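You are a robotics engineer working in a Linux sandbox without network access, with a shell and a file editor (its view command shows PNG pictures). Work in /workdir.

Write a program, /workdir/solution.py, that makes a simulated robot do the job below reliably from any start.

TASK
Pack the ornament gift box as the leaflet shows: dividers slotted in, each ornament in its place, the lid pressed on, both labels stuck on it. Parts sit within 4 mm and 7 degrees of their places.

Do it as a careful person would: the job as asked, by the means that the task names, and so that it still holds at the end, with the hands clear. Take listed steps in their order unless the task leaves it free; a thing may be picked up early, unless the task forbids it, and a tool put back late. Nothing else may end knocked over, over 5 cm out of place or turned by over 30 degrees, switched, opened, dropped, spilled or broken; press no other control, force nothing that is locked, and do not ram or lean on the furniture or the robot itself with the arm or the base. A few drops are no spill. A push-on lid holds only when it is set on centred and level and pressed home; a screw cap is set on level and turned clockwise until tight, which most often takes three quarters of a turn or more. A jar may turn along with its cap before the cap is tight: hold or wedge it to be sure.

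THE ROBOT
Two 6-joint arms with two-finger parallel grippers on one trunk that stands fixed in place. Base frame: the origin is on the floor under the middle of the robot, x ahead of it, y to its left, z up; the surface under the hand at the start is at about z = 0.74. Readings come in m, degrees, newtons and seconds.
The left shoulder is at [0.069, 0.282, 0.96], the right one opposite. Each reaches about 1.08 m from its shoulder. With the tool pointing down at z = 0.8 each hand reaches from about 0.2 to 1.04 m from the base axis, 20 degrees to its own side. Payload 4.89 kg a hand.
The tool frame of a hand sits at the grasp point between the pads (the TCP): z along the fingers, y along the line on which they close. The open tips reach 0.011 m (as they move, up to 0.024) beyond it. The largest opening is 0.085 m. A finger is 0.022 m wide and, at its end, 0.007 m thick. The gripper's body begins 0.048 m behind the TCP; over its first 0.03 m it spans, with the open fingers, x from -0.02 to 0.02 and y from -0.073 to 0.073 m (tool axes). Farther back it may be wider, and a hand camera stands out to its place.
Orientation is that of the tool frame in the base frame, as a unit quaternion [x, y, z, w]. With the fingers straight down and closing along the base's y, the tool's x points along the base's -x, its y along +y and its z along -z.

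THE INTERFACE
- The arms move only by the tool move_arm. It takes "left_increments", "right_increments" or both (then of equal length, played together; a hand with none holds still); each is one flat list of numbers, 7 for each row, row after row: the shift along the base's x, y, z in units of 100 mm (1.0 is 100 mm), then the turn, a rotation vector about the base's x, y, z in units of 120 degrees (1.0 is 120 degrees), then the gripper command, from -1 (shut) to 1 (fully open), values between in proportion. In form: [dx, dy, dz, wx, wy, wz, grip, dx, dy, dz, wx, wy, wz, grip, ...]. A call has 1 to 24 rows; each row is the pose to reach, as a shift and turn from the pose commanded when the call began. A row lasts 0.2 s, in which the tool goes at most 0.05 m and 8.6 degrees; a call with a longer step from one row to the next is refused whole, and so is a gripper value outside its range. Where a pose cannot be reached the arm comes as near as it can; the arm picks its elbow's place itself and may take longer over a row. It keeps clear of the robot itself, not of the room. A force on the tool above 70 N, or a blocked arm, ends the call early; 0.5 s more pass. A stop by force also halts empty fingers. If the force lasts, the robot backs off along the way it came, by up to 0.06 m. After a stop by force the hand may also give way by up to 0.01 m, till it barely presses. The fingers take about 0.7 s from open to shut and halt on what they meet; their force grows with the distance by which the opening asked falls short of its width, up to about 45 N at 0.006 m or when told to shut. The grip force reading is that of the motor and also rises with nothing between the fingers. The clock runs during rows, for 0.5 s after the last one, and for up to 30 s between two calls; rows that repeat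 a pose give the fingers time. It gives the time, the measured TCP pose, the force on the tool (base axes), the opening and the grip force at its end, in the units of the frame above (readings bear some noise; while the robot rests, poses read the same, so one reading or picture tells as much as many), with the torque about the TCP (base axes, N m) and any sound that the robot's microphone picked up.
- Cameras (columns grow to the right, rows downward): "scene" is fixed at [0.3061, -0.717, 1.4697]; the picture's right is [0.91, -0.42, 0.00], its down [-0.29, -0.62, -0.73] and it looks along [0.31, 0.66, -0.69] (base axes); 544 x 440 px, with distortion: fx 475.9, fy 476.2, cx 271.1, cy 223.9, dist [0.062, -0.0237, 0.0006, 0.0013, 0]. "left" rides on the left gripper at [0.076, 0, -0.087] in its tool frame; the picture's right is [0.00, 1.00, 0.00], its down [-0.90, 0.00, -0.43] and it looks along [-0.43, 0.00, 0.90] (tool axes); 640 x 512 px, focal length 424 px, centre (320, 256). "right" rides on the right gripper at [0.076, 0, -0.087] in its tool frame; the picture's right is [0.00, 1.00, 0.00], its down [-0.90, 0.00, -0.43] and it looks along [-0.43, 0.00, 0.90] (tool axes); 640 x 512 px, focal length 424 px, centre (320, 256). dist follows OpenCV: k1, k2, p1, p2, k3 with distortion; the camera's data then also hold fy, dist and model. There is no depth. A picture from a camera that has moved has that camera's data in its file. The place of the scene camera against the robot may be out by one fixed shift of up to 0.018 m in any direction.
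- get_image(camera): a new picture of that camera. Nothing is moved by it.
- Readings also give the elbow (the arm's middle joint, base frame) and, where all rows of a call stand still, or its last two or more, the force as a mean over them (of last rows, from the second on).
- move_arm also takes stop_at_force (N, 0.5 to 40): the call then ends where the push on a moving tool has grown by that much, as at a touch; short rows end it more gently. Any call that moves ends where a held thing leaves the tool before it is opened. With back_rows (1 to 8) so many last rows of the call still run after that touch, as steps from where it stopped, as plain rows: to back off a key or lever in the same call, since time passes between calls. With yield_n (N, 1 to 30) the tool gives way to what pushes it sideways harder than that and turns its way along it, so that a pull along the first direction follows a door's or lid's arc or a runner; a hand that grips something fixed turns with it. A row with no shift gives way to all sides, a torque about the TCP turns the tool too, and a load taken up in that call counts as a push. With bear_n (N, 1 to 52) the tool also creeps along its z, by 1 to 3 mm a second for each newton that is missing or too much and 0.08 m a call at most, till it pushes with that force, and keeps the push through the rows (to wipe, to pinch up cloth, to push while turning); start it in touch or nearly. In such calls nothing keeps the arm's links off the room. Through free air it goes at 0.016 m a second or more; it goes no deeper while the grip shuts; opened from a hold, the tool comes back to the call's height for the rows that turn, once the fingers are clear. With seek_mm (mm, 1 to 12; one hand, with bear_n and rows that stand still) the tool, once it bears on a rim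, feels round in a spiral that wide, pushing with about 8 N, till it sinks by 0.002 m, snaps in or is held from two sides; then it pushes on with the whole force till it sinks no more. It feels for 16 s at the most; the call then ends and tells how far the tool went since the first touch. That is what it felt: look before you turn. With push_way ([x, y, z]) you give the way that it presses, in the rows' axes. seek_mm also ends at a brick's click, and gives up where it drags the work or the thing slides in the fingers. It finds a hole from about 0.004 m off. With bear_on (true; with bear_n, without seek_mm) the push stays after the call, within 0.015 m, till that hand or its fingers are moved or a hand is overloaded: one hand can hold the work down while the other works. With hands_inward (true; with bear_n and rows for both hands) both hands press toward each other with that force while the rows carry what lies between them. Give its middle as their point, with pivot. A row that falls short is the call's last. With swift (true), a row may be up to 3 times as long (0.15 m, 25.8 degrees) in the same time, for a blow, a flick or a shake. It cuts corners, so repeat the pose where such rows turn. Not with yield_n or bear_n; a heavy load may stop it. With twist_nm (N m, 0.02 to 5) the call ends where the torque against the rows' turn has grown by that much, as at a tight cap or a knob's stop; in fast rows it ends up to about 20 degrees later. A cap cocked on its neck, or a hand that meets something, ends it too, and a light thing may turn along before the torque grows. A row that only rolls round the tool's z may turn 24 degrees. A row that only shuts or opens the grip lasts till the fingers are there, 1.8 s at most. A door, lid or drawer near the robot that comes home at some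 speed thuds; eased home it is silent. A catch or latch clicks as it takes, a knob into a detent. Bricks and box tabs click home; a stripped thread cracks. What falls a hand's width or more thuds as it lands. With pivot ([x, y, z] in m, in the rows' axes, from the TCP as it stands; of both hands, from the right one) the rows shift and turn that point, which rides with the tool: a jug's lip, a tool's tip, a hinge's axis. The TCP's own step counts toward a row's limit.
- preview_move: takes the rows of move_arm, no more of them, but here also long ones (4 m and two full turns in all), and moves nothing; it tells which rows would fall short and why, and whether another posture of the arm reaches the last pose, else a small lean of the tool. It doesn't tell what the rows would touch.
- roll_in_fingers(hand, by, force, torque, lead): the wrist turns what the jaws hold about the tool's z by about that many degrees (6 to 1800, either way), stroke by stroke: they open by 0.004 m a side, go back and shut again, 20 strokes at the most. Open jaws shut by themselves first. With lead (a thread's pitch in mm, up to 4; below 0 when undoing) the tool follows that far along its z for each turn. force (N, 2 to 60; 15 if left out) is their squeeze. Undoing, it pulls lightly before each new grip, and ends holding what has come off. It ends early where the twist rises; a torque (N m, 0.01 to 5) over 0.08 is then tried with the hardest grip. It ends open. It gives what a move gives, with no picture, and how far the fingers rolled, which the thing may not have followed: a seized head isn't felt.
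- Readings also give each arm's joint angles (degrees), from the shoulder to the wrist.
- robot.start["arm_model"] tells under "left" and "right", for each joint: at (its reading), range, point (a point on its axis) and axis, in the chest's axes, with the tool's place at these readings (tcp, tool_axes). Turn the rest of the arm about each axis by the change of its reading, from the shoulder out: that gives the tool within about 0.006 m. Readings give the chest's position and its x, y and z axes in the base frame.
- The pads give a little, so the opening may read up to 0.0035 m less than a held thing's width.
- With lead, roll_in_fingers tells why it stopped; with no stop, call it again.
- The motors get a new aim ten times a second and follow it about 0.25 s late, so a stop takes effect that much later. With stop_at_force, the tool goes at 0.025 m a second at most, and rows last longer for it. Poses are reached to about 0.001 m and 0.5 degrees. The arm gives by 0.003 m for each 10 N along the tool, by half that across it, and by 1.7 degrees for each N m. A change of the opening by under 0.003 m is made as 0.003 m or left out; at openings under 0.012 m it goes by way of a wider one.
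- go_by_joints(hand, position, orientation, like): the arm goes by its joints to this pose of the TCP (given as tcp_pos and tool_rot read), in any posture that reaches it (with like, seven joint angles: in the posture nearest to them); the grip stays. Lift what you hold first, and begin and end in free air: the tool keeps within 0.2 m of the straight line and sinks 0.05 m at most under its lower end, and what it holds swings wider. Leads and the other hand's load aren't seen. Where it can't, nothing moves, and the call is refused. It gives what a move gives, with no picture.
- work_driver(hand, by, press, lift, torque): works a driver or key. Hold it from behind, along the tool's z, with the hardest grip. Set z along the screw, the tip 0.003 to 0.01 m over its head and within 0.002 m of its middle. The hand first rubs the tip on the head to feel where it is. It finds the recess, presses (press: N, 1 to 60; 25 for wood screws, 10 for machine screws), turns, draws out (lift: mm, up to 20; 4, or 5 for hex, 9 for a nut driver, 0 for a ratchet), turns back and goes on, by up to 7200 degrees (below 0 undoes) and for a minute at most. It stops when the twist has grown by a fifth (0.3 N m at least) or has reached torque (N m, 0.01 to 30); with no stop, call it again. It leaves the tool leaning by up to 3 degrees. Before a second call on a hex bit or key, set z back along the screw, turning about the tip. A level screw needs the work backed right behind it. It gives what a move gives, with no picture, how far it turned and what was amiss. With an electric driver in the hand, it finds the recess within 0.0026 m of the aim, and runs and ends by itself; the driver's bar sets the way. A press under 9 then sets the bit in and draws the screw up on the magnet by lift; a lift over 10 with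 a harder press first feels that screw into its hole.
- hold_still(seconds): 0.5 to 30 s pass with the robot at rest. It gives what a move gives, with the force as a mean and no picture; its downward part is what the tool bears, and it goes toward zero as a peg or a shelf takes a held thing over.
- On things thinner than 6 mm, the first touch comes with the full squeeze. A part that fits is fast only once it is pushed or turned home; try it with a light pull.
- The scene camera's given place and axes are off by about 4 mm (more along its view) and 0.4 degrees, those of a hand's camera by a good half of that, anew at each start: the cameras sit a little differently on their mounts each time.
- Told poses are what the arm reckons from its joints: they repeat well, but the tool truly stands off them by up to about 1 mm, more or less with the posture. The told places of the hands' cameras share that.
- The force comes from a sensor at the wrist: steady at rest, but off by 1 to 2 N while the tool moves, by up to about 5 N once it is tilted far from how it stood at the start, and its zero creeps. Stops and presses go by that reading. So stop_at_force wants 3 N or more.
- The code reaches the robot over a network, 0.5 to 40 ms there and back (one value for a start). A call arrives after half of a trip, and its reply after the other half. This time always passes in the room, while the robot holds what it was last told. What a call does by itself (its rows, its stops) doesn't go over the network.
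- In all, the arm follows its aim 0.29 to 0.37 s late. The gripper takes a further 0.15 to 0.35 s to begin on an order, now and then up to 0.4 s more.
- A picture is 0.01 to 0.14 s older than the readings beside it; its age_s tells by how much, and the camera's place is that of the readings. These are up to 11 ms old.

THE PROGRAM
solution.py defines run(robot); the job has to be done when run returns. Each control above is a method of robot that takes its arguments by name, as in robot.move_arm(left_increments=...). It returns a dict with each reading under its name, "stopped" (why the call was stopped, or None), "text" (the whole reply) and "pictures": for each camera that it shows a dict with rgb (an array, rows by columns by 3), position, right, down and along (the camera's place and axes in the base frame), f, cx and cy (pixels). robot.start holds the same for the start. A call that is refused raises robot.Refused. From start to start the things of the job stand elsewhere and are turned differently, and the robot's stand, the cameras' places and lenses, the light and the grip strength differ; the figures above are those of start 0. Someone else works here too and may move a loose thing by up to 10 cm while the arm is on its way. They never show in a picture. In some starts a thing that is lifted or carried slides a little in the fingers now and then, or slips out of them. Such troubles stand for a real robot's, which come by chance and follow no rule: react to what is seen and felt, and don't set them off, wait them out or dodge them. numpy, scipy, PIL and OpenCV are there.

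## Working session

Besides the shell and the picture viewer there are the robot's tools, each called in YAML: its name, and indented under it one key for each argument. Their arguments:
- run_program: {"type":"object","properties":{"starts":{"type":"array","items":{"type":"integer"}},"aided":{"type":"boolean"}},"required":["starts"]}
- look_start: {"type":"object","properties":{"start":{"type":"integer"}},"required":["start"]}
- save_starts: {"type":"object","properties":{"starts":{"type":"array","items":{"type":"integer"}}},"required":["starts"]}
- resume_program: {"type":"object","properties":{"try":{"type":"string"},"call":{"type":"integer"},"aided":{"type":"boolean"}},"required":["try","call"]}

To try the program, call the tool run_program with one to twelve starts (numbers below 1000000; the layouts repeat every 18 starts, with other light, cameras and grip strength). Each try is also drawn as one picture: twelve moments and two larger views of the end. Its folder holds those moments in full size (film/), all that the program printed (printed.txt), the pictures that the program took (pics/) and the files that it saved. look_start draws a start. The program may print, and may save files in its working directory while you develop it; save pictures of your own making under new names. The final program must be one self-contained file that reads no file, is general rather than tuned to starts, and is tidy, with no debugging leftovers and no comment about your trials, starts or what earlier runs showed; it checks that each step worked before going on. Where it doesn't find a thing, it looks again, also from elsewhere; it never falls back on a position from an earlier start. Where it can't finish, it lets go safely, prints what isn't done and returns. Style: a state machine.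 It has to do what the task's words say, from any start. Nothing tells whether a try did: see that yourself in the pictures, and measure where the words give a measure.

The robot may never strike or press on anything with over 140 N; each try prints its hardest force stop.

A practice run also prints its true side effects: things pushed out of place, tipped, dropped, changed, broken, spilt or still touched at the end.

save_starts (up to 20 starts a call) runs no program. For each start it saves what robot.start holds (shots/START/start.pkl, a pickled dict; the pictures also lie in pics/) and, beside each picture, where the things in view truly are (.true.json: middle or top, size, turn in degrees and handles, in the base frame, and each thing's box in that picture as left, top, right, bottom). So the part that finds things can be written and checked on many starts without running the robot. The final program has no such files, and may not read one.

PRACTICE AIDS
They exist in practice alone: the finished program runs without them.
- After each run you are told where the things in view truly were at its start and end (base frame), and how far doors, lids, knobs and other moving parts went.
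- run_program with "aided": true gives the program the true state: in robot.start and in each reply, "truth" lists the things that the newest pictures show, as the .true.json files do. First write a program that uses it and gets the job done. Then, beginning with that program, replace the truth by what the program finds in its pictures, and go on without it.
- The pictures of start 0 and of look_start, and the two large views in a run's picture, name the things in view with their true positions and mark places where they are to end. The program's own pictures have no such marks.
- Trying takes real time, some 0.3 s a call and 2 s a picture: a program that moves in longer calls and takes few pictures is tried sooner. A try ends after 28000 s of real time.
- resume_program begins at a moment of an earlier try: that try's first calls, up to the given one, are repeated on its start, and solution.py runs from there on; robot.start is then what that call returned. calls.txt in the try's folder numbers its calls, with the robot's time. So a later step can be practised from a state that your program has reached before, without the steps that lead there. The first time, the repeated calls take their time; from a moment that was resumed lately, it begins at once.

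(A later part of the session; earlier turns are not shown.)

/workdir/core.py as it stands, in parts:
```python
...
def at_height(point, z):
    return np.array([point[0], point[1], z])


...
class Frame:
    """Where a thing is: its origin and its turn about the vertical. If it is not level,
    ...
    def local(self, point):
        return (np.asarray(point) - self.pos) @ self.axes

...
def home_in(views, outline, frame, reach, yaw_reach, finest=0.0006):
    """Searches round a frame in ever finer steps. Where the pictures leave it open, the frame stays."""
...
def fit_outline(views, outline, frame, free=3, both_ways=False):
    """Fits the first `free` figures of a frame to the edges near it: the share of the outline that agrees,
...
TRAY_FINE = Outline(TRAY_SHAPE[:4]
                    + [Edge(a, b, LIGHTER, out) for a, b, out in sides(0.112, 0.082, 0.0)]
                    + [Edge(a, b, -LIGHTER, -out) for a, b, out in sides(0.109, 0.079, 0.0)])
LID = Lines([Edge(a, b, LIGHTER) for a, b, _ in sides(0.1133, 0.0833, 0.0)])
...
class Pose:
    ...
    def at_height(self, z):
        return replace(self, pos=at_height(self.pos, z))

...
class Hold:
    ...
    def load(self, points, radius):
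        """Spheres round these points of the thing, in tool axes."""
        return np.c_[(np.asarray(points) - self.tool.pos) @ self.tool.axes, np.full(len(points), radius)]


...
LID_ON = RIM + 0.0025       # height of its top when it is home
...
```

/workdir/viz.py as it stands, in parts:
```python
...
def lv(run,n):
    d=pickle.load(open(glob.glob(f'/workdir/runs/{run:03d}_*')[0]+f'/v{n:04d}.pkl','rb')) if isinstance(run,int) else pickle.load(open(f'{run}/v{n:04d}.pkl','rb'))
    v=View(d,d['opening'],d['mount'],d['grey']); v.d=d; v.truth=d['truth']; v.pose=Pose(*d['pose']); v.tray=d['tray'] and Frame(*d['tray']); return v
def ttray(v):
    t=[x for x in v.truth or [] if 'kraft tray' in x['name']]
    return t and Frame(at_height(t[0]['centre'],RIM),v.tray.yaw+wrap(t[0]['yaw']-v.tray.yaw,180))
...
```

run_program:
  starts: [24,31,32,3]
  aided: true

```text
start 24: the program ran to its end; ended at 347 s after 163 calls; force stops 0; side effects: none; picture: runs/072_start24/film.png
truly, at the start (base frame, m): large kraft tray middle [0.63, -0.041, 0.762], turned -10.0 degrees; long divider middle [0.838, -0.016, 0.764], turned -90.0 degrees; short divider middle [0.872, -0.016, 0.764], turned -90.0 degrees; short divider middle [0.906, -0.016, 0.764], turned -90.0 degrees; red bauble middle [0.571, 0.378, 0.76], turned 68.0 degrees; red bauble middle [0.657, 0.098, 0.76], turned 83.0 degrees; gold bauble middle [0.706, 0.23, 0.764], turned -105.0 degrees; gold bauble middle [0.502, 0.184, 0.76], turned -94.0 degrees; red yarn ball middle [0.761, 0.09, 0.756], turned -51.0 degrees; red yarn ball middle [0.559, 0.272, 0.756], turned -1.0 degrees; gilded pine cone middle [0.773, 0.32, 0.759], turned 180.0 degrees; gilded pine cone middle [0.773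, 0.2, 0.759], turned 0.0 degrees; berry sprig middle [0.858, 0.456, 0.754], turned -62.0 degrees; cinnamon bundle middle [0.842, 0.33, 0.756], turned -92.0 degrees; berry sprig middle [0.828, 0.198, 0.758], turned 0.0 degrees; cinnamon bundle middle [0.993, 0.295, 0.752], turned 132.0 degrees
truly, at the end (base frame, m): large kraft tray middle [0.63, -0.039, 0.762], turned -10.0 degrees; long divider middle [0.838, -0.016, 0.764], turned -90.0 degrees; short divider middle [0.872, -0.016, 0.764], turned -90.0 degrees; short divider middle [0.906, -0.016, 0.764], turned -90.0 degrees; red bauble middle [0.571, 0.378, 0.76], turned 68.0 degrees; red bauble middle [0.657, 0.098, 0.76], turned 83.0 degrees; gold bauble middle [0.706, 0.23, 0.764], turned -105.0 degrees; gold bauble middle [0.502, 0.184, 0.76], turned -94.0 degrees; red yarn ball middle [0.761, 0.09, 0.756], turned -51.0 degrees; red yarn ball middle [0.559, 0.272, 0.756], turned -1.0 degrees; gilded pine cone middle [0.773, 0.32, 0.759], turned 180.0 degrees; gilded pine cone middle [0.773, 0.2, 0.759], turned 0.0 degrees; berry sprig middle [0.858, 0.456, 0.754], turned -62.0 degrees; cinnamon bundle middle [0.842, 0.33, 0.756], turned -92.0 degrees; berry sprig middle [0.828, 0.198, 0.758], turned 0.0 degrees; cinnamon bundle middle [0.993, 0.295, 0.752], turned 132.0 degrees
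The box is packed.
calls 163 pics 38 t 346.6

start 31: the program ran to its end; ended at 323 s after 161 calls; force stops 0; side effects: none; picture: runs/072_start31/film.png
truly, at the start (base frame, m): large kraft tray middle [0.621, 0.005, 0.762], turned 77.0 degrees; long divider middle [0.78, 0.03, 0.764], turned -106.0 degrees; short divider middle [0.813, 0.02, 0.764], turned -106.0 degrees; short divider middle [0.846, 0.011, 0.764], turned -106.0 degrees; red bauble middle [0.659, 0.482, 0.764], turned 12.0 degrees; red bauble middle [0.482, 0.218, 0.76], turned -92.0 degrees; gold bauble middle [0.718, 0.179, 0.76], turned -129.0 degrees; gold bauble middle [0.736, 0.472, 0.764], turned -173.0 degrees; red yarn ball middle [0.573, 0.517, 0.756], turned 41.0 degrees; red yarn ball middle [0.635, 0.344, 0.76], turned -179.0 degrees; gilded pine cone middle [0.773, 0.42, 0.759], turned 180.0 degrees; gilded pine cone middle [0.773, 0.3, 0.759], turned 0.0 degrees; berry sprig middle [0.615, 0.176, 0.754], turned 77.0 degrees; cinnamon bundle middle [0.953, 0.466, 0.754], turned -21.0 degrees; berry sprig middle [0.869, 0.265, 0.758], turned 57.0 degrees; cinnamon bundle middle [0.982, 0.365, 0.752], turned -119.0 degrees
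truly, at the end (base frame, m): large kraft tray middle [0.622, 0.007, 0.762], turned 77.0 degrees; long divider middle [0.78, 0.03, 0.764], turned -106.0 degrees; short divider middle [0.813, 0.02, 0.764], turned -106.0 degrees; short divider middle [0.846, 0.011, 0.764], turned -106.0 degrees; red bauble middle [0.659, 0.482, 0.764], turned 12.0 degrees; red bauble middle [0.482, 0.218, 0.76], turned -92.0 degrees; gold bauble middle [0.718, 0.179, 0.76], turned -129.0 degrees; gold bauble middle [0.736, 0.472, 0.764], turned -173.0 degrees; red yarn ball middle [0.573, 0.517, 0.756], turned 41.0 degrees; red yarn ball middle [0.635, 0.344, 0.76], turned -179.0 degrees; gilded pine cone middle [0.773, 0.42, 0.759], turned 180.0 degrees; gilded pine cone middle [0.773, 0.3, 0.759], turned 0.0 degrees; berry sprig middle [0.615, 0.176, 0.754], turned 77.0 degrees; cinnamon bundle middle [0.953, 0.466, 0.754], turned -21.0 degrees; berry sprig middle [0.869, 0.265, 0.758], turned 57.0 degrees; cinnamon bundle middle [0.982, 0.365, 0.752], turned -119.0 degrees
The box is packed.
calls 161 pics 38 t 323.0

start 32: the program ran to its end; ended at 330 s after 163 calls; force stops 0; side effects: none; picture: runs/072_start32/film.png
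truly, at the start (base frame, m): large kraft tray middle [0.606, -0.061, 0.762], turned 110.0 degrees; long divider middle [0.848, -0.025, 0.764], turned -90.0 degrees; short divider middle [0.882, -0.025, 0.764], turned -90.0 degrees; short divider middle [0.916, -0.025, 0.764], turned -90.0 degrees; red bauble middle [0.422, 0.11, 0.76], turned -156.0 degrees; red bauble middle [0.691, 0.168, 0.764], turned 8.0 degrees; gold bauble middle [0.886, 0.089, 0.76], turned -74.0 degrees; gold bauble middle [0.641, 0.144, 0.764], turned -85.0 degrees; red yarn ball middle [0.638, 0.444, 0.756], turned 102.0 degrees; red yarn ball middle [0.53, 0.136, 0.756], turned -120.0 degrees; gilded pine cone middle [0.775, 0.319, 0.759], turned -178.0 degrees; gilded pine cone middle [0.779, 0.199, 0.759], turned 2.0 degrees; berry sprig middle [0.501, 0.316, 0.754], turned -98.0 degrees; cinnamon bundle middle [0.932, 0.36, 0.755], turned -24.0 degrees; berry sprig middle [0.793, 0.1, 0.757], turned 23.0 degrees; cinnamon bundle middle [0.892, 0.223, 0.756], turned -92.0 degrees
truly, at the end (base frame, m): large kraft tray middle [0.606, -0.06, 0.762], turned 110.0 degrees; long divider middle [0.848, -0.025, 0.764], turned -90.0 degrees; short divider middle [0.882, -0.025, 0.764], turned -90.0 degrees; short divider middle [0.916, -0.025, 0.764], turned -90.0 degrees; red bauble middle [0.691, 0.168, 0.764], turned 8.0 degrees; gold bauble middle [0.886, 0.089, 0.76], turned -74.0 degrees; gold bauble middle [0.641, 0.144, 0.764], turned -85.0 degrees; red yarn ball middle [0.638, 0.444, 0.756], turned 102.0 degrees; red yarn ball middle [0.53, 0.136, 0.756], turned -120.0 degrees; gilded pine cone middle [0.775, 0.319, 0.759], turned -178.0 degrees; gilded pine cone middle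 [0.779, 0.199, 0.759], turned 2.0 degrees; berry sprig middle [0.501, 0.316, 0.754], turned -98.0 degrees; cinnamon bundle middle [0.932, 0.36, 0.755], turned -24.0 degrees; berry sprig middle [0.793, 0.1, 0.757], turned 23.0 degrees; cinnamon bundle middle [0.892, 0.223, 0.756], turned -92.0 degrees; striped price label middle [0.679, -0.107, 0.786], turned 110.0 degrees
The box is packed.
calls 163 pics 38 t 329.8

start 3: the program ran to its end; ended at 350 s after 168 calls; force stops 0; side effects: none; picture: runs/072_start3/film.png
truly, at the start (base frame, m): large kraft tray middle [0.437, -0.062, 0.762], turned 95.0 degrees; long divider middle [0.659, -0.07, 0.764], turned -90.0 degrees; short divider middle [0.693, -0.07, 0.764], turned -90.0 degrees; short divider middle [0.727, -0.07, 0.764], turned -90.0 degrees; red bauble middle [0.377, 0.151, 0.76], turned 170.0 degrees; red bauble middle [0.598, 0.032, 0.76], turned -106.0 degrees; gold bauble middle [0.73, 0.046, 0.76], turned -179.0 degrees; gold bauble middle [0.74, 0.16, 0.764], turned 3.0 degrees; red yarn ball middle [0.427, 0.336, 0.756], turned -38.0 degrees; red yarn ball middle [0.718, 0.253, 0.76], turned -147.0 degrees; gilded pine cone middle [0.623, 0.32, 0.759], turned 180.0 degrees; gilded pine cone middle [0.623, 0.2, 0.759], turned 0.0 degrees; berry sprig middle [0.654, 0.407, 0.757], turned -150.0 degrees; cinnamon bundle middle [0.79, 0.402, 0.754], turned 58.0 degrees; berry sprig middle [0.524, 0.389, 0.758], turned -22.0 degrees; cinnamon bundle middle [0.876, 0.25, 0.752], turned -34.0 degrees
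truly, at the end (base frame, m): large kraft tray middle [0.438, -0.062, 0.762], turned 95.0 degrees; long divider middle [0.659, -0.07, 0.764], turned -90.0 degrees; short divider middle [0.693, -0.07, 0.764], turned -90.0 degrees; short divider middle [0.727, -0.07, 0.764], turned -90.0 degrees; red bauble middle [0.377, 0.151, 0.76], turned 170.0 degrees; red bauble middle [0.598, 0.032, 0.76], turned -106.0 degrees; gold bauble middle [0.73, 0.046, 0.76], turned -179.0 degrees; gold bauble middle [0.74, 0.16, 0.764], turned 3.0 degrees; red yarn ball middle [0.427, 0.336, 0.756], turned -38.0 degrees; red yarn ball middle [0.718, 0.253, 0.76], turned -147.0 degrees; gilded pine cone middle [0.623, 0.32, 0.759], turned 180.0 degrees; gilded pine cone middle [0.623, 0.2, 0.759], turned 0.0 degrees; berry sprig middle [0.654, 0.407, 0.757], turned -150.0 degrees; cinnamon bundle middle [0.79, 0.402, 0.754], turned 58.0 degrees; berry sprig middle [0.524, 0.389, 0.758], turned -22.0 degrees; cinnamon bundle middle [0.876, 0.25, 0.752], turned -34.0 degrees
The box is packed.
calls 168 pics 38 t 349.9
```

```bash
cd /workdir && for s in 24 31 32 3; do echo == $s; grep -E "LAB|seen|label:|lid:|!" runs/072_start$s/log.txt; done; awk '/price label place/,/price label check/' runs/072_start24/moves.txt | cut -c1-150
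```

```text
== 24
   check>done @115 cpu 0 seen 0.63 [0.1 0.9 0. ] 0.0 trayerr [1.9 1.5 0.3]
   check>done @162 cpu 0 seen 0.80 [0.8 1.8 0. ] 0.0 trayerr [2.1 1.6 0.4]
== 31
   check>done @113 cpu 0 seen 0.72 [0.2 1.8 0. ] 0.0 trayerr [ 0.4  1.8 -0.1]
   check>done @159 cpu 0 seen 0.64 [0.3 2.4 0. ] 0.0 trayerr [ 0.3  2.2 -0.1]
== 32
   check>done @116 cpu 0 seen 0.76 [0. 0. 0.] 0.0 trayerr [-2.1 -0.4  0.3]
   check>done @162 cpu 0 seen 0.62 [-3.2 -0.8  0. ] 1.3 trayerr [-2.1 -0.9  0.3]
== 3
   check>done @117 cpu 0 seen 0.80 [ 1.7 -0.1  0. ] 0.0 trayerr [-0.3  0.2 -0.4]
   check>done @167 cpu 0 seen 0.80 [0.1 0.8 0. ] 0.0 trayerr [-1.  -0.4 -0.3]
-- the price label place
82 r t176 [680.8 -69.8 880.2] F [-0.2  0.2  0. ] T [-30. -20. -10.] w 0.3 rows 22 stop None 
83 r t179 [710.6  -1.5 865.3] F [-0.6  0.6  1.1] T [-100. -150.   50.] w 0.3 rows 11 stop None 
85 r t182 [710.8  -1.5 865.6] F [-0.5  0.   0.8] T [-20. -90.  10.] w 0.3 rows 4 stop None 
86 r t183 [710.5  -1.7 846.6] F [-0.3  0.5  1.4] T [-100. -110.   20.] w 0.3 rows 2 stop None 
87 r t187 [726.6  -4.1 816.9] F [-0.5  0.1  1.1] T [ -50. -150.    0.] w 0.3 rows 15 stop None 
88 l t192 [650.3   9.2 849.7] F [ 1.6 -1.1  2.1] T [ 90. 360.  80.] w 0.0 rows 18 stop None 
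89 l t194 [675.7   4.6 819.4] F [ 1.2 -1.2  2.2] T [130. 350.  80.] w 0.0 rows 9 stop None 
91 l t197 [675.5   4.8 806.9] F [ 1.8 -0.8  4.3] T [100. 400. 100.] w 0.0 rows 11 stop 8 stopped in row 11 (left hand): the force on the tool changed
93 l t200 [675.6   5.1 806.2] F [ 0.8  0.1 14.2] T [140. 290. 100.] w 0.0 rows 9 stop None 
95 r t201 [726.3  -4.2 817.4] F [-0.8  0.5  1.2] T [ -80. -170.   20.] w 14.1 rows 2 stop None 
96 r t204 [741.7  -7.2 843.3] F [-0.5  0.3  1.2] T [ -60. -140.    0.] w 14.1 rows 12 stop None 
97 l t206 [675.6   4.7 818.2] F [ 1.6 -1.3  1.6] T [100. 320.  90.] w 0.0 rows 7 stop None 
98 l t208 [650.5   9.6 848.9] F [ 2.  -1.5  1.4] T [140. 360.  90.] w 0.0 rows 5 stop None 
99 l t212 [ 399.4  349.7 1079.7] F [ 0.6 -0.5  0.1] T [ 70.  70. -10.] w 0.0 rows 18 stop None 
100 r t215 [704.6  -0.2 837.7] F [ 0.1  0.9 -0.3] T [-130.    0.  -10.] w 32.7 rows 9 stop None 
101 r t217 [704.6  -0.2 817.4] F [-0.3  0.6  0.3] T [-90. -50. -10.] w 32.7 rows 5 stop None 
102 r t219 [704.6  -0.2 808.9] F [0.1 0.7 1.3] T [-60.  10. -10.] w 32.7 rows 11 stop 8 stopped in row 9 (right hand): the force on the tool changed
103 r t222 [704.9  -0.2 808.5] F [-1.9 -0.8 12.4] T [-100.  140.    0.] w 33.6 rows 9 stop None 
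104 r t224 [704.7  -0.3 816.9] F [-0.2  1.1 -0.6] T [-130.  -20.  -20.] w 32.7 rows 6 stop None 
105 r t225 [704.7  -0.4 817.8] F [0.1 1.1 0.1] T [-160.    0.  -20.] w 15.9 rows 5 stop None 
106 r t228 [704.7  -0.4 809.9] F [0.4 0.7 0.6] T [-60.  60.   0.] w 15.9 rows 11 stop 8 stopped in row 9 (right hand): the force on the tool changed
107 r t230 [705.   -0.3 809.5] F [-2.7 -1.3 13.5] T [-80. 150.  10.] w 16.5 rows 9 stop None 
108 r t232 [704.8  -0.5 818.1] F [-0.3  1.7 -0.7] T [-240.  -50.  -10.] w 15.9 rows 6 stop None 
109 r t234 [704.8  -0.5 818.1] F [-0.3  1.6 -0.4] T [-230.  -50.  -20.] w 0.0 rows 5 stop None 
110 r t236 [704.6  -0.5 809.5] F [0.2 0.3 1. ] T [-40.  20.  10.] w 0.0 rows 11 stop 8 stopped in row 9 (right hand): the force on the tool changed
111 r t239 [704.7  -0.4 809.3] F [-2.8 -1.4 12.1] T [-60.  80.  10.] w 0.0 rows 9 stop None 
112 r t241 [704.7  -0.3 818.2] F [-0.1  0.5 -0.8] T [-60. -10. -10.] w 0.0 rows 6 stop None 
113 r t242 [704.7  -0.3 880.2] F [-0.1  1.  -0.7] T [-150.  -10.  -10.] w 0.0 rows 3 stop None 
-- the price label check
```

```bash
cd /workdir; cat src/25_outline.py src/26_fixtures.py
```

```text
# ------------------------------------------------------------------ fitting outlines

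WARMER = np.array([1.0, 0.0, -1.0])
LIGHTER = np.array([0.33, 0.34, 0.33])
REDDER = np.array([1.0, 0.0, 0.0])
BLUISH = np.array([-1.0, 0.0, 2.0])


@dataclass
class Edge:
    """A straight edge. Seen from above, its left side exceeds its right side in `cue`.
    With `facing`, it shows only to a camera that stands on that side of it."""
    start: tuple
    end: tuple
    cue: np.ndarray
    facing: tuple = (0.0, 0.0, 0.0)


class Outline:
    """The edges of a thing, as points along them in the thing's own frame."""

    def __init__(self, edges, spacing=0.005):
        rows = []
        for edge in edges:
            start, run = np.array(edge.start, float), np.subtract(edge.end, edge.start)
            count = max(2, int(length(run) / spacing))
            rows += [np.r_[start + run * (k + 0.5) / count, run / length(run), edge.cue, edge.facing]
                     for k in range(count)]
        self.points, self.tangents, self.cues, self.facing = np.hsplit(np.array(rows), 4)

    def in_view(self, view, spots, axes):
        """For the thing at each spot: pixels, leftward normals and what can be seen."""
        points = np.asarray(spots)[..., None, :] + self.points @ axes.T
        pixels = view.project(points)
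        along = view.project(points + MM * self.tangents @ axes.T) - pixels
        along /= np.linalg.norm(along, axis=-1, keepdims=True) + 1e-9
        shown = ((view.pos - points) * (self.facing @ axes.T)).sum(-1) >= 0
        return pixels, along[..., ::-1] * [1, -1], shown, shown & view.lookup(view.clear, pixels)

    def contrast(self, colours_at, width, scale):
        """How plainly the edges show, given the colours at a distance in pixels across them."""
        left, right = colours_at(width), colours_at(-width)
        return ((left - right) * self.cues).sum(-1) / (20 + (left + right).mean(-1) / 2)

    def score(self, views, spots, axes, step):
        """How well it shows at each spot, to within a step."""
        total, weight = 0.0, 0.0
        for view in views:
            pixels, normals, shown, seen = self.in_view(view, spots, axes)
            scale = view.f / length(spots.mean(0) - view.pos)
            contrast = self.contrast(lambda k: view.sample(view.smooth, pixels + k * normals),
                                     max(1.5, step * scale), scale)
            total = total + (contrast / (np.abs(contrast) + 0.15) * seen).sum(1)
            weight = weight + 0.3 * shown.sum(1) + 0.7 * seen.sum(1)
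        return total / np.maximum(weight, 1)

    def shows(self, views, frame, step):
        return self.score(views, frame.pos[None], frame.axes, step)[0]


class Lines(Outline):
    """An outline of thin white lines, as on clear plastic. Card has too little blue to pass for them."""

    def contrast(self, colours_at, width, scale):
        middle, left, right = (colours_at(k * max(2.0, 0.0016 * scale)) @ BLUISH for k in (0, 1, -1))
        return 3 * (middle - np.maximum(left, right)) / (20 + np.abs(middle))


class Creases(Outline):
    """An outline whose edges may be lighter on either side, as card is against card."""

    def contrast(self, colours_at, width, scale):
        left, right = colours_at(width), colours_at(-width)
        return 3 * np.maximum(np.abs(left - right).max(-1) / (20 + (left + right).mean(-1) / 2) - 0.025, 0)


def sides(half_x, half_y, z, middle=(0.0, 0.0)):
    """Start, end and outward direction of a level rectangle's sides, anticlockwise."""
    ring = np.array([(-1, -1), (1, -1), (1, 1), (-1, 1), (-1, -1)]) * [half_x, half_y] + middle
    outward = np.array([(0, -1, 0), (1, 0, 0), (0, 1, 0), (-1, 0, 0)], float)
    return [((*a, z), (*b, z), out) for a, b, out in zip(ring, ring[1:], outward)]


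def span(half, step):
    count = int(round(half / step))
    return np.arange(-count, count + 1) * step


def search_outline(views, outline, spots, yaws, step, handicap=0.0):
    """The score and frame, out of these spots and yaws, at which the outline shows best."""
    best = (-np.inf, None)
    for yaw in yaws:
        score = outline.score(views, spots, spin(yaw), step) - handicap
        if score.max() > best[0]:
            best = (float(score.max()), Frame(spots[score.argmax()], float(yaw)))
    return best


def home_in(views, outline, frame, reach, yaw_reach, finest=0.0006):
    """Searches round a frame in ever finer steps. Where the pictures leave it open, the frame stays."""
    radius = np.linalg.norm(outline.points[:, :2], axis=1).max()
    start, pull = frame.pos, 0.04 / reach
    while True:
        step = max(reach / 6, finest)
        yaw_step = np.degrees(step / radius)
        spots = frame.pos + corners(span(reach, step), span(reach, step), (0.0,))
        score, frame = search_outline(views, outline, spots, frame.yaw + span(yaw_reach, yaw_step), step,
                                      pull * np.linalg.norm(spots - start, axis=1))
        if step <= finest:
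            return score, frame
        reach, yaw_reach = 2 * step, min(2 * yaw_step, yaw_reach)


def measure_edges(view, outline, frame, window=2.5):
    """The nearest edge at each point of an outline: indices, pixels and normals."""
    pixels, normals, _, seen = outline.in_view(view, frame.pos, frame.axes)
    steps = span(window, 0.25)
    grid = (pixels[:, None] + steps[:, None, None, None] * normals[:, None]
            + span(3, 1)[:, None] * (normals[:, None, ::-1] * [1, -1]))
    contrast = outline.contrast(lambda k: view.sample(view.smooth, grid + k * normals[:, None]).mean(2),
                                0.75, view.scale(frame.pos))
    peak = contrast.argmax(0)
    inner = np.clip(peak, 1, len(steps) - 2)
    before, top, after = (contrast[inner + k, np.arange(len(peak))] for k in (-1, 0, 1))
    offset = steps[inner] + 0.125 * (after - before) / (2 * top - before - after + 1e-6)
    good = seen & (peak == inner) & (top > 0.04)
    return np.flatnonzero(good), (pixels + offset[:, None] * normals)[good], normals[good]


def misfit(view, outline, frame, measured):
    index, pixels, normals = measured
    return ((view.project(frame.place(outline.points[index])) - pixels) * normals).sum(1)


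def fit_outline(views, outline, frame, free=3, both_ways=False):
    """Fits the first `free` figures of a frame to the edges near it: the share of the outline that agrees,
    and the frame. With `both_ways` it is the share of the lengthwise edges or of the others, whichever is less."""
    stiffness = np.array([0.05, 0.05, 0.05, 0.3, 0.05, 0.05])[:free]
    for _ in range(2):
        found = [measure_edges(view, outline, frame) for view in views]

        def errors(change):
            parts = [misfit(v, outline, frame.moved(change), m) for v, m in zip(views, found)]
            return np.concatenate(parts + [stiffness * change])

        result = least_squares(errors, np.zeros(free), loss="soft_l1", f_scale=0.3)
        frame = frame.moved(result.x)
    shown, seen = np.sum([outline.in_view(view, frame.pos, frame.axes)[2:] for view in views], 0)
    agreeing = np.concatenate([index for index, _, _ in found])[np.abs(result.fun[:-free]) < 0.8]
    lengthwise = np.abs(outline.tangents[:, 0]) > 0.5
    groups = (lengthwise, ~lengthwise) if both_ways else (lengthwise | ~lengthwise,)
    return min(group[agreeing].sum() / max(seen[group].sum(), shown[group].sum() / 2 / len(groups), 1)
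               for group in groups), frame


def fit_at_any_depth(view, outline, frame):
    """The frame in which a camera that is not yet calibrated sees an outline."""
    ray = (frame.pos - view.pos) / length(frame.pos - view.pos)
    tries = [home_in([view], outline, Frame(frame.pos + depth * ray, frame.yaw), 0.012, 3.0, 0.001)
             for depth in span(0.015, 0.003)]
    return fit_outline([view], outline, max(tries, key=lambda t: t[0])[1], free=4)


def calibrate(views, outline, frames):
    """A camera's error on its mount, from views of one thing and its rough frame in each."""
    frame, mount = Frame(at_height(frames[0].pos, RIM), frames[0].yaw), np.zeros(6)
    for _ in range(3):
        found = [measure_edges(v, outline, f) for v, f in zip(views, frames)]

        def errors(x):
            for view in views:
                view.remount(x[:6])
            parts = [misfit(v, outline, frame.moved(x[6:]), m) for v, m in zip(views, found)]
            return np.concatenate(parts + [np.repeat(x[:6] / [6, 6, 15, 0.6, 0.6, 0.6], 16)])

        result = least_squares(errors, np.r_[mount, 0, 0, 0], loss="soft_l1", f_scale=0.3)
        mount, frame = result.x[:6], frame.moved(result.x[6:])
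        errors(np.r_[mount, 0, 0, 0])
        frames = [frame] * len(views)
    return mount, frame, float(np.median(np.abs(result.fun[:-96])))


# ------------------------------------------------------------------ seeing the larger things

DIVIDER_TOP = TABLE + 0.042                 # as it stands in the rack
DIVIDER_HEIGHT = 0.036
LID_TOP = TABLE + 0.030                     # as it lies on the table
DISPENSER_TOP = TABLE + 0.040
LEAFLET_RISE = np.array([0.164, 0.0, 0.266])
LABEL_ROWS = (0.032, -0.032)                # on the dispenser: the price label and the caution label
LABEL_WIDTHS = (0.030, 0.025)
RACK = [(0.108, -0.034), (0.078, 0.0), (0.078, 0.034)]   # half length and place of each divider


def divider_edges(half, y=0.0):
    edges = [Edge(a, b, REDDER) for a, b, _ in sides(half, 0.0015, 0.0, (0.0, y))]
    for side in (1, -1):
        face = [(side * x, y - side * 0.0015, z) for x, z in (
            (-half, 0), (-half, -DIVIDER_HEIGHT), (-0.06, -DIVIDER_HEIGHT),
            (0.06, -DIVIDER_HEIGHT), (half, -DIVIDER_HEIGHT), (half, 0))]
        edges += [Edge(face[k], face[k + 1], WARMER, (0, -side, 0)) for k in (0, 1, 3, 4)]
    return edges


def rack_outline(slots):
    """The rack with these dividers in it, as it stands out from the table."""
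    edges = [Edge(a, b, WARMER) for a, b, _ in sides(0.053, 0.044, -0.032)]
    for half, y in slots:
        edges += divider_edges(half, y)[4:]
        for first, last in ((-half, -0.06), (0.06, half)):
            edges += [Edge((first, y - 0.0015, 0), (last, y - 0.0015, 0), WARMER, (0, 1, 0)),
                      Edge((last, y + 0.0015, 0), (first, y + 0.0015, 0), WARMER, (0, -1, 0))]
    return Outline(edges, 0.011)


TRAY_SHAPE = ([Edge(a, b, WARMER, -out) for a, b, out in sides(0.112, 0.082, 0.0)]
              + [Edge(a, b, WARMER, out) for a, b, out in sides(0.112, 0.082, TABLE - RIM)])
TRAY_ROUGH = Outline(TRAY_SHAPE, 0.016)
TRAY_FINE = Outline(TRAY_SHAPE[:4]
                    + [Edge(a, b, LIGHTER, out) for a, b, out in sides(0.112, 0.082, 0.0)]
                    + [Edge(a, b, -LIGHTER, -out) for a, b, out in sides(0.109, 0.079, 0.0)])
LID = Lines([Edge(a, b, LIGHTER) for a, b, _ in sides(0.1133, 0.0833, 0.0)])
DISPENSER_EDGES = [Edge(a, b, np.array([0.0, 1.0, -1.0])) for a, b, _ in sides(0.0255, 0.0595, 0.0)]
DISPENSER = Outline(DISPENSER_EDGES, 0.004)
LABEL_ENDS = [[Edge(a, b, REDDER) for a, b, out in sides(0.0112, width / 2, 0.0, (-0.0384, y)) if out[0] < 1]
              for y, width in zip(LABEL_ROWS, LABEL_WIDTHS)]
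LEAFLET = Outline([Edge((0, 0.21, 0), (0, -0.21, 0), LIGHTER),
                   Edge((0, -0.21, 0), LEAFLET_RISE * 0.7 + (0, -0.21, 0), LIGHTER),
                   Edge(LEAFLET_RISE * 0.7 + (0, 0.21, 0), (0, 0.21, 0), LIGHTER)], 0.015)
TABLE_END = Outline([Edge((0.42, 0, 0), (0.95, 0, 0), WARMER)], 0.01)


def scan(views, outline, spots, yaws, step):
    """Searches coarsely for an outline, and then finely: its score and frame."""
    _, frame = search_outline(views, outline, spots, yaws, step)
    return home_in(views, outline, frame, 1.5 * step, yaws[1] - yaws[0] if len(yaws) > 1 else 0.0, 0.001)


def on_kraft(views, spots):
    """Those of the spots at which some view shows kraft card."""
    masks = [cv2.blur(view.colours["kraft"].astype(np.float32), (15, 15)) > 0.3 for view in views]
    return spots[np.any([v.lookup(m & v.clear, v.project(spots)) for v, m in zip(views, masks)], 0)]


def find_tray(views):
    spots = on_kraft(views, corners(np.arange(0.3, 0.9, 0.01), np.arange(-0.3, 0.3, 0.01), (RIM,)))
    return scan(views, TRAY_ROUGH, spots, np.arange(0, 180, 5), 0.01) if len(spots) else (0.0, None)


def find_rack(views, slots, tray):
    spots = on_kraft(views, corners(np.arange(0.45, 1.1, 0.007), np.arange(-0.3, 0.3, 0.007), (TABLE + 0.015,)))
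    spots = spots[(np.abs(tray.local(spots))[:, :2] > (0.14, 0.11)).any(1)] + (DIVIDER_TOP - TABLE - 0.015) * UP
    return scan(views, rack_outline(slots), spots, np.arange(-170, 0, 6), 0.007) if len(spots) else (0.0, None)


def find_leaflet(views):
    spots = corners(np.arange(0.65, 1.15, 0.008), np.arange(-0.25, 0.25, 0.008), (TABLE,))
    return scan(views, LEAFLET, spots, span(6, 3), 0.008)


def find_left_wall(views):
    """The y of the wall at the table's left end, from the table's free right end."""
    spots = corners((0.0,), np.arange(-0.75, -0.45, 0.003), (TABLE,))
    return search_outline(views, TABLE_END, spots, [0.0], 0.003)[1].pos[1] + 1.255


def find_dispenser(views):
    """The dispenser's score and frame; the labels stand out over its -x side."""
    patches = []
    for view in views:
        mask = cv2.morphologyEx((view.colours["lime"] & view.clear).astype(np.uint8), cv2.MORPH_OPEN, disc(5))
        _, labels, stats, _ = cv2.connectedComponentsWithStats(mask)
        for k in np.flatnonzero(stats[1:, cv2.CC_STAT_AREA] > 300) + 1:
            patches.append(view.on_level(np.argwhere(labels == k)[:, ::-1], DISPENSER_TOP))
    best = (0.0, None)
    for points in patches:
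        (x, y), (width, depth), yaw = cv2.minAreaRect((points[:, :2] / MM).astype(np.float32))
        frame = Frame(np.array([x * MM, y * MM, DISPENSER_TOP]), yaw + 90 * (width > depth))
        best = max(best, home_in(views, DISPENSER, frame, 0.012, 6.0), key=lambda fit: fit[0])
    score, frame = best
    if frame is None:
        return best
    ends = Outline(LABEL_ENDS[0] + LABEL_ENDS[1], 0.003)
    return score, max((frame, frame.moved((0, 0, 180))), key=lambda way: ends.shows(views, way, 0.0015))


def fit_lid(view, bow, z):
    """The lid under a bow, its top at that height: the share of its outline that agrees, and its frame."""
    spots = at_height(bow, z) + corners(span(0.004, 0.001), span(0.004, 0.001), (0.0,))
    _, frame = search_outline([view], LID, spots, span(90, 0.5), 0.001)
    return fit_outline([view], LID, home_in([view], LID, frame, 0.002, 1.0)[1])
```

```bash
cd /workdir && cat src/27_ornaments.py; cat viz.py t_lab.py
```

```text
# ------------------------------------------------------------------ seeing ornaments

@dataclass
class Shape:
    """An ornament as a body of revolution about its own x, lying on its side."""
    colour: str
    profile: list          # (place along x, radius) in millimetres
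    rest: float            # height of its middle over what it lies on
    rough: bool = None     # tells it from the other round thing of its colour
    gaps: float = 0.0      # size of the gaps between its coloured parts

    @cached_property
    def points(self):
        angles = np.radians(np.arange(0, 360, 10))
        return MM * np.array([(s, r * np.cos(a), r * np.sin(a)) for s, r in self.profile for a in angles])

    @property
    def half(self):
        return self.points.max(0)


def ball(radius):
    return [(radius * np.cos(a), radius * np.sin(a)) for a in np.radians(np.arange(0, 181, 10))]


SHAPES = {
    "red": Shape("red", ball(17.5), 0.0175, False),
    "gold": Shape("gold", ball(17.5), 0.0175, False),
    "yarn": Shape("red", ball(16.5), 0.016, True),
    "cone": Shape("gold", [(-19.5, 6), (-14.5, 13), (-6.5, 15.5), (1.5, 14), (10.5, 9), (17.5, 2)], 0.0148, True, 0.008),
    "cinnamon": Shape("brown", [(-50, 13), (50, 13)], 0.012, gaps=0.011),
    "sprig": Shape("green", [(-48, 5), (-36, 12), (0, 14), (28, 13), (40, 5)], 0.014, gaps=0.007),
    "bow": Shape("red", ball(22.5), 0.04, True, 0.006),
}
BERRIES = MM * np.array([(-19.3, 3.4, 11), (-1.5, 4.2, 11), (5.1, -7.3, 11), (17.8, 3.2, 11), (24.3, 3.5, 11)])
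BAUBLES = ("red", "gold")
BALLS = BAUBLES + ("yarn",)


@dataclass(eq=False)
class Thing:
    kind: str
    frame: Frame
    blur: float = 1.0      # the less, the better it was seen

    def extent(self):
        """Points round its outline."""
        half = SHAPES[self.kind].half
        return self.frame.place(corners((-half[0], 0, half[0]), (-half[1], half[1]), (0.0,)))


def disc(size):
    return cv2.getStructuringElement(cv2.MORPH_ELLIPSE, (int(size) | 1,) * 2)


def solid(view, shape, point):
    """The mask of a shape's colour, with its gaps filled as is right for a thing at that point."""
    mask = view.colours[shape.colour].astype(np.uint8)
    if shape.colour == "brown":
        mask = cv2.morphologyEx(mask, cv2.MORPH_OPEN, disc(0.003 * view.scale(point)))
    return cv2.morphologyEx(mask, cv2.MORPH_CLOSE, disc(max(shape.gaps, 0.002) * view.scale(point)))


def is_rough(view, point):
    """Whether a round thing shows dark gaps all over."""
    offsets = 0.011 * view.scale(point) * np.dstack(np.meshgrid(*[span(1, 0.05)] * 2))
    patch = cv2.GaussianBlur(np.log(view.sample(view.rgb[..., 0], view.project(point) + offsets) + 10), (0, 0), 1)
    return np.median(cv2.morphologyEx(patch, cv2.MORPH_BLACKHAT, disc(9))) > 0.01


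def stencil(shape, yaw, cell):
    """A kernel that gives the share of a shape that is coloured, less half that of its surround."""
    offsets = span(shape.half[0] + 0.012, cell)
    local = np.dstack([*np.meshgrid(offsets, offsets, indexing="ij"), np.zeros((len(offsets),) * 2)]) @ spin(yaw)
    places, radii = MM * np.array(sorted(shape.profile)).T
    inside = np.abs(local[..., 1]) < np.interp(local[..., 0], places, radii, left=-1, right=-1) - MM
    margin, around = (cv2.dilate(inside.astype(np.uint8), disc(2 * w / cell)) > 0 for w in (0.005, 0.01))
    around &= ~margin
    return (inside / inside.sum() - 0.5 * around / around.sum()).astype(np.float32)


def spot_ornaments(view, level=TABLE + 0.017, cell=0.002):
    """All that looks like an ornament in a picture, the plainest first."""
    rows, columns = view.clear.shape
    covered = view.on_level(corners((0, columns), (0, rows), (0,))[:, :2], level)
    low, high = np.maximum(covered.min(0)[:2], (0.15, -0.75)), np.minimum(covered.max(0)[:2], (1.3, 0.8))
    xs, ys = np.arange(low[0], high[0], cell), np.arange(low[1], high[1], cell)
    grid = np.dstack([*np.meshgrid(xs, ys, indexing="ij"), np.full((len(xs), len(ys)), level)])
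    pixels = view.project(grid)
    seen, found = view.lookup(view.clear, pixels), []
    for kind, shape in SHAPES.items():
        mask = solid(view, shape, view.on_level(view.centre, level)).astype(np.float32)
        plan = view.sample(mask, pixels) * seen
        yaws = np.arange(0, 180, 7.5) if shape.half[0] > 0.03 else [0.0]
        scores = np.array([cv2.filter2D(plan, -1, stencil(shape, yaw, cell)) for yaw in yaws])
        best = scores.max(0)
        for i, j in np.argwhere((best > 0.5) & (best == cv2.dilate(best, disc(0.02 / cell)))):
            if shape.rough is None or shape.rough == is_rough(view, grid[i, j]):
                found.append((best[i, j], Thing(kind, Frame(grid[i, j], float(yaws[scores[:, i, j].argmax()])))))
    things = []
    for score, thing in sorted(found, key=lambda f: -f[0]):
        if all((np.abs(t.frame.local(thing.frame.pos)) > SHAPES[t.kind].half + 0.006).any() for t in things):
            thing.blur = length(view.pos - thing.frame.pos) + (not view.sees(thing.extent()).all())
            things.append(thing)
    return things


def depth_outside(mask):
    """For each pixel, how far it lies outside the mask; negative inside."""
    outside, inside = (cv2.distanceTransform(m, cv2.DIST_L2, cv2.DIST_MASK_PRECISE) for m in (1 - mask, mask))
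    return cv2.GaussianBlur(np.where(mask > 0, 0.5 - inside, outside - 0.5), (0, 0), 1)


def silhouette(view, points, count=90):
    """Points at even steps along the outline that a convex body shows."""
    pixels = view.project(points)
    ring = cv2.convexHull(pixels.astype(np.float32), returnPoints=False)[:, 0]
    ring = np.r_[ring, ring[0]]
    run = np.r_[0, np.cumsum(np.linalg.norm(np.diff(pixels[ring], axis=0), axis=1))]
    steps = np.linspace(0, run[-1], count, endpoint=False)
    return np.column_stack([np.interp(steps, run, values) for values in points[ring].T])


def fit_ornament(views, kind, frame, yaw_play=50.0, z_play=1.0):
    """Fits an ornament's silhouette: the share of it that agrees, and its frame.
    The plays tell by how many degrees and millimetres the given frame may be out."""
    shape, start, change = SHAPES[kind], frame, np.zeros(5)
    maps = [depth_outside(solid(view, shape, frame.pos)) / (MM * view.scale(frame.pos)) for view in views]
    stiffness = np.repeat([0.02, 0.02, 1 / yaw_play, 1 / z_play, 2.0], 8) / 8 ** 0.5
    for loss, scale in (("soft_l1", 2.0), ("soft_l1", 1.0), ("cauchy", 1.0), ("cauchy", 1.0)):
        rims = [silhouette(view, frame.place(shape.points)) for view in views]
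        rims = [frame.local(rim[view.sees(rim)]) for view, rim in zip(views, rims)]

        def errors(x):
            parts = [map_coordinates(m, v.project(start.moved(x[:4]).place(rim)).T[::-1], order=1, mode="nearest") - x[4]
                     for v, m, rim in zip(views, maps, rims)]
            return np.concatenate(parts + [stiffness * np.repeat(x, 8)])

        result = least_squares(errors, change, loss=loss, f_scale=scale, ftol=1e-3)
        change, frame = result.x, start.moved(result.x[:4])
    misses = np.abs(result.fun[:-len(stiffness)])
    core = frame.place(0.6 * shape.points)
    filled = np.mean(np.concatenate([v.lookup(m, v.project(core[v.sees(core)])) < 0 for v, m in zip(views, maps)] + [[0]]))
    return filled * (misses < 1 + shape.gaps / 0.005).sum() / max(len(misses), 30), frame


def match_berries(views, frame):
    """The share of a sprig's berries that show where they should, and the frame in which they do."""
    maps = [cv2.GaussianBlur(v.colours["red"].astype(np.float32), (0, 0), 0.0015 * v.scale(frame.pos)) for v in views]
    best = (0.0, frame)
    for reach, step, yaws in ((0.012, 0.0015, np.r_[span(12, 3), 180 + span(12, 3)]), (0.002, 0.0005, span(3, 0.5))):
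        heights = span(reach / 3, step) if len(views) > 1 else (0.0,)
        spots = best[1].pos + corners(span(reach, step), span(reach, step), heights)
        for yaw in best[1].yaw + yaws:
            berries = spots[:, None] + BERRIES @ spin(yaw).T
            score = np.mean([v.sample(m, v.project(berries)).mean(1) for v, m in zip(views, maps)], 0)
            if score.max() > best[0]:
                best = (float(score.max()), Frame(spots[score.argmax()], float(yaw)))
    return best


def sphere_points(count=3000):
    heights, angles = np.linspace(-1, 1, count), np.arange(count) * np.pi * (3 - 5 ** 0.5)
    return np.column_stack([np.sqrt(1 - heights ** 2) * wave(angles) for wave in (np.cos, np.sin)] + [heights])


def squareness(view, centre, ways):
    """The cosine between some directions from a point and that to the camera."""
    return ways @ (view.pos - centre) / length(view.pos - centre)


def find_cap(view, kind, centre):
    """The direction from a bauble's middle to its cap; None unless the cap shows in front of the ball."""
    ways = sphere_points()
    ways = ways[squareness(view, centre, ways) > 0.45]
    bare = view.colours["silver"] & ~view.colours[SHAPES[kind].colour]
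    spot = disc(0.0085 * view.scale(centre)).astype(np.float32)
    shares = cv2.filter2D(bare.astype(np.float32), -1, spot / spot.sum())
    score = view.lookup(shares, view.project(centre + 0.019 * ways))
    score *= view.lookup(bare, view.project(centre + 0.0175 * ways))
    if score.max() < 0.55:
        return None
    way = ways[score > score.max() - 0.05].mean(0)
    return way / length(way)


def find_low_cap(views, centre):
    """The score and direction of a cap on the underside, where it stands out light against the ball's shadow."""
    ways = sphere_points()
    ways = ways[(ways[:, 2] > -0.68) & (ways[:, 2] < -0.4)]
    score = -0.1 * (ways[:, 2] + 0.65)
    for view in views:
        sight = (view.pos - centre) / length(view.pos - centre)
        radial = ways - np.outer(ways @ sight, sight)
        radial /= np.linalg.norm(radial, axis=1, keepdims=True)

        def lightness(radius, angles):
            points = [centre + radius * radial @ turn(angle * sight) for angle in angles]
            return np.log(view.sample(view.smooth, view.project(points)).mean(-1) + 10)

        cap = lightness(0.0192, span(8, 4))
        beside = np.minimum(*lightness(0.0192, (-21, 21)))
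        bump = np.minimum(cap - lightness(0.023, span(8, 4)), cap - beside).clip(0, 0.3).mean(0)
        score += (bump - 0.02) * np.interp(np.abs(ways @ sight - 0.1), (0.4, 0.65), (1, 0))
    return score.max(), ways[score.argmax()]
from core import *
from geo import lp,gam
def overlay(v,O,f,measure=None,sc=1.5):
    measure=measure or measure_edges
    m=measure(v,O,f); e=misfit(v,O,f,m)
    im=np.clip(cv2.resize(gam(v.rgb[:,:,::-1],0.7)*(0.6+0.4*v.clear[...,None]),None,fx=sc,fy=sc,interpolation=cv2.INTER_CUBIC),0,255).astype(np.uint8)
    px,_,_,seen=O.in_view(v,f.pos,f.axes)
    for p in px[seen]: cv2.circle(im,tuple(((p+.5)*sc-.5).round().astype(int)),1,(255,0,0),-1)
    for p,x in zip(m[1],e): cv2.circle(im,tuple(((p+.5)*sc-.5).round().astype(int)),1,(0,255,0) if abs(x)<.8 else (0,0,255),-1)
    return im
def sheet(ims,n,f='tmp/a.png'):
    ims=list(ims)
    while len(ims)%n: ims.append(ims[0]*0)
    cv2.imwrite(f,np.vstack([np.hstack(ims[i:i+n]) for i in range(0,len(ims),n)]))
import pickle,glob
np.set_printoptions(precision=3,suppress=True,linewidth=200)
def lv(run,n):
    d=pickle.load(open(glob.glob(f'/workdir/runs/{run:03d}_*')[0]+f'/v{n:04d}.pkl','rb')) if isinstance(run,int) else pickle.load(open(f'{run}/v{n:04d}.pkl','rb'))
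    v=View(d,d['opening'],d['mount'],d['grey']); v.d=d; v.truth=d['truth']; v.pose=Pose(*d['pose']); v.tray=d['tray'] and Frame(*d['tray']); return v
def ttray(v):
    t=[x for x in v.truth or [] if 'kraft tray' in x['name']]
    return t and Frame(at_height(t[0]['centre'],RIM),v.tray.yaw+wrap(t[0]['yaw']-v.tray.yaw,180))
def plain(v,sc=1.0): return np.clip(cv2.resize(gam(v.rgb[:,:,::-1],0.7),None,fx=sc,fy=sc,interpolation=cv2.INTER_CUBIC),0,255).astype(np.uint8)
def dots(im,v,pts,col=(0,255,0),sc=1.0,r=1):
    for p in v.project(np.atleast_2d(pts)): cv2.circle(im,tuple(((p+.5)*sc-.5).round().astype(int)),r,col,-1)
    return im
from viz import *
import os,sys
def views(R,name,tags):
    for f in sorted(os.listdir(R)):
        if f[0]=='v' and f.endswith('pkl') and int(f[1:5])>380:
            v=lv(R,int(f[1:5])); v.n=int(f[1:5])
            if name in v.d['tag'][0] and v.d['tag'][1] in tags: yield v
if __name__=='__main__':
    ims=[]
    for a in sys.argv[1:]:
        R,n=a.split(':')
        for k in n.split(','):
            v=lv('runs/'+R,int(k)); ims.append(plain(v,0.8)); cv2.putText(ims[-1],R[-7:]+' '+k,(5,15),0,.5,(0,0,255))
    sheet(ims,3)
```

```bash
cd /workdir && cat > t_on.py <<'E'
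from viz import *
import os,sys,glob
for R in sorted(glob.glob('runs/072_*')+glob.glob('runs/069_*')+glob.glob('runs/070_*')):
    o=[]
    for f in sorted(os.listdir(R)):
        if f[0]=='v' and f.endswith('pkl'):
            d=pickle.load(open(R+'/'+f,'rb'))
            if (d['tag']==('the lid','check')) or ('label' in d['tag'][0] and d['tag'][1]=='pick' and d['opening']>.08):
                v=lv(R,int(f[1:5])); T=ttray(v)
                if not T: continue
                _,fr=home_in([v],TRAY_FINE,v.tray,.005,2.); s,fr=fit_outline([v],TRAY_FINE,fr,both_ways=True)
                L=Frame(at_height(v.tray.pos,LID_ON),v.tray.yaw); sc,L=home_in([v],LID,L,.005,2.); s2,L=fit_outline([v],LID,L,both_ways=True)
                e=lambda f:np.r_[T.local(f.pos)[:2]*1000,f.yaw-T.yaw].round(1)
                print(R[5:],f[1:5],d['tag'][1],'tray %.2f'%s,e(fr),'lid %.2f %.2f'%(sc,s2),e(L))
E
python3 t_on.py; python3 t_lab.py 072_start24:114,115 072_start32:161,162 2>&1 | tail -1; ls runs/072_start24 | head -60 | tr '\n' ' '
```

```text
069_start15 0065 check tray 0.97 [ 0.4  1.1 -0.4] lid 0.49 0.85 [ 0.3  1.1 -0.2]
069_start15 0074 pick tray 0.96 [ 0.1  1.1 -0.4] lid 0.54 0.91 [ 0.1  1.1 -0.2]
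069_start15 0131 pick tray 0.95 [-0.2  1.1 -0.2] lid 0.54 0.86 [-0.2  1.1 -0. ]
069_start16 0066 check tray 0.98 [-0.9  1.1  0. ] lid 0.65 0.96 [-1.1  1.1 -0. ]
069_start16 0075 pick tray 0.86 [-0.8  1.1  0.1] lid 0.43 0.76 [-1.   1.1  0. ]
069_start16 0133 pick tray 0.86 [-1.4  1.5  0.2] lid 0.43 0.82 [-1.6  1.5  0.1]
069_start2 0066 check tray 0.96 [ 0.7  0.7 -0.2] lid 0.67 0.95 [ 0.6  0.8 -0.1]
069_start2 0075 pick tray 0.94 [ 0.5  0.4 -0.3] lid 0.57 0.83 [ 0.3  0.4 -0.1]
069_start2 0132 pick tray 0.94 [ 1.5  0.6 -0.1] lid 0.59 0.76 [ 1.3  0.6 -0. ]
069_start24 0064 check tray 0.97 [1.6 1.1 0.1] lid 0.68 0.95 [1.5 1.3 0.1]
069_start24 0073 pick tray 0.92 [1.4 1.2 0.1] lid 0.59 0.93 [1.3 1.3 0. ]
069_start24 0130 pick tray 0.93 [0.7 1.  0.4] lid 0.56 0.79 [0.6 1.2 0.3]
069_start3 0064 check tray 1.00 [-1.5 -0.1 -0.1] lid 0.62 0.94 [-1.6 -0.1  0.1]
069_start3 0073 pick tray 1.00 [-1.  -0.2 -0.1] lid 0.65 0.96 [-1.1 -0.3  0.1]
069_start3 0130 pick tray 0.99 [-1.  -0.3  0.1] lid 0.65 0.95 [-1.2 -0.3  0.3]
069_start31 0065 check tray 0.95 [-0.   1.4 -0.3] lid 0.71 0.93 [-0.2  1.5 -0.5]
069_start31 0074 pick tray 0.99 [-0.1  1.3 -0.2] lid 0.73 0.77 [ 0.   1.2 -0.4]
069_start31 0131 pick tray 0.98 [-0.3  1.7 -0.1] lid 0.73 0.88 [-0.2  1.7 -0.3]
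069_start32 0068 check tray 0.92 [-1.4  0.3  0.2] lid 0.56 0.91 [-1.5  0.3  0.1]
069_start32 0077 pick tray 1.00 [-1.5  0.2  0.1] lid 0.63 0.98 [-1.6  0.2  0.1]
069_start32 0137 pick tray 1.00 [-2.4  0.1  0.4] lid 0.61 0.94 [-2.5  0.1  0.3]
069_start33 0064 check tray 0.94 [-0.2  0.6 -0.6] lid 0.61 0.88 [-0.3  0.7 -0.4]
069_start33 0073 pick tray 0.95 [-0.4  0.5 -0.6] lid 0.66 0.92 [-0.5  0.5 -0.4]
069_start33 0130 pick tray 0.95 [-0.4  0.4 -0.4] lid 0.63 0.90 [-0.6  0.5 -0.3]
070_start16 0069 check tray 0.98 [-1.5  1.   0.1] lid 0.63 0.92 [-1.7  1.1  0.4]
070_start16 0078 pick tray 0.87 [-1.7  1.2  0.1] lid 0.42 0.79 [-1.9  1.2  0.3]
070_start16 0166 pick tray 0.86 [-1.2  1.2  0.3] lid 0.40 0.73 [-1.3  1.1  0.6]
072_start24 0064 check tray 0.97 [1.9 0.5 0.1] lid 0.68 0.95 [1.8 0.7 0.3]
072_start24 0074 pick tray 0.92 [1.6 0.6 0.1] lid 0.59 0.85 [1.5 0.7 0.3]
072_start24 0121 pick tray 0.92 [1.7 1.  0.2] lid 0.56 0.76 [1.5 1.2 0.4]
072_start3 0064 check tray 1.00 [-0.8 -0.7 -0.2] lid 0.59 0.95 [-0.9 -0.7 -0.3]
072_start3 0073 pick tray 0.98 [ 0.4  0.2 -0.3] lid 0.62 0.93 [ 0.3  0.2 -0.3]
072_start3 0125 pick tray 0.96 [-0.8  0.2 -0.4] lid 0.65 0.93 [-0.8  0.2 -0.4]
072_start31 0064 check tray 0.90 [-0.2  1.7 -0.2] lid 0.69 0.92 [-0.5  1.7 -0.1]
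072_start31 0073 pick tray 0.99 [-0.1  1.8 -0.2] lid 0.76 0.77 [ 0.   1.7 -0.1]
072_start31 0119 pick tray 0.98 [ 0.6  1.3 -0. ] lid 0.72 0.60 [0.7 1.3 0.1]
072_start32 0064 check tray 0.93 [-1.4 -0.7  0.2] lid 0.53 0.88 [-1.5 -0.7  0.3]
072_start32 0076 pick tray 1.00 [-1.6 -1.   0.2] lid 0.60 0.95 [-1.7 -1.   0.2]
072_start32 0122 pick tray 1.00 [-1.8 -0.2  0.3] lid 0.63 0.93 [-1.9 -0.2  0.3]
FileNotFoundError: [Errno 2] No such file or directory: 'runs/072_start24/v0114.pkl'
calls.txt film film.png log.txt moves.txt pics printed.txt solution.py state16.pkl state17.pkl state18.pkl v0004.pkl v0007.pkl v0009.pkl v0012.pkl v0014.pkl v0016.pkl v0019.pkl v0021.pkl v0024.pkl v0026.pkl v0029.pkl v0031.pkl v0034.pkl v0036.pkl v0038.pkl v0040.pkl v0042.pkl v0050.pkl v0052.pkl v0064.pkl v0066.pkl v0074.pkl v0076.pkl v0081.pkl v0084.pkl v0090.pkl v0092.pkl v0094.pkl v0115.pkl v0117.pkl v0121.pkl v0123.pkl v0128.pkl v0131.pkl v0137.pkl v0139.pkl v0141.pkl v0162.pkl 
```

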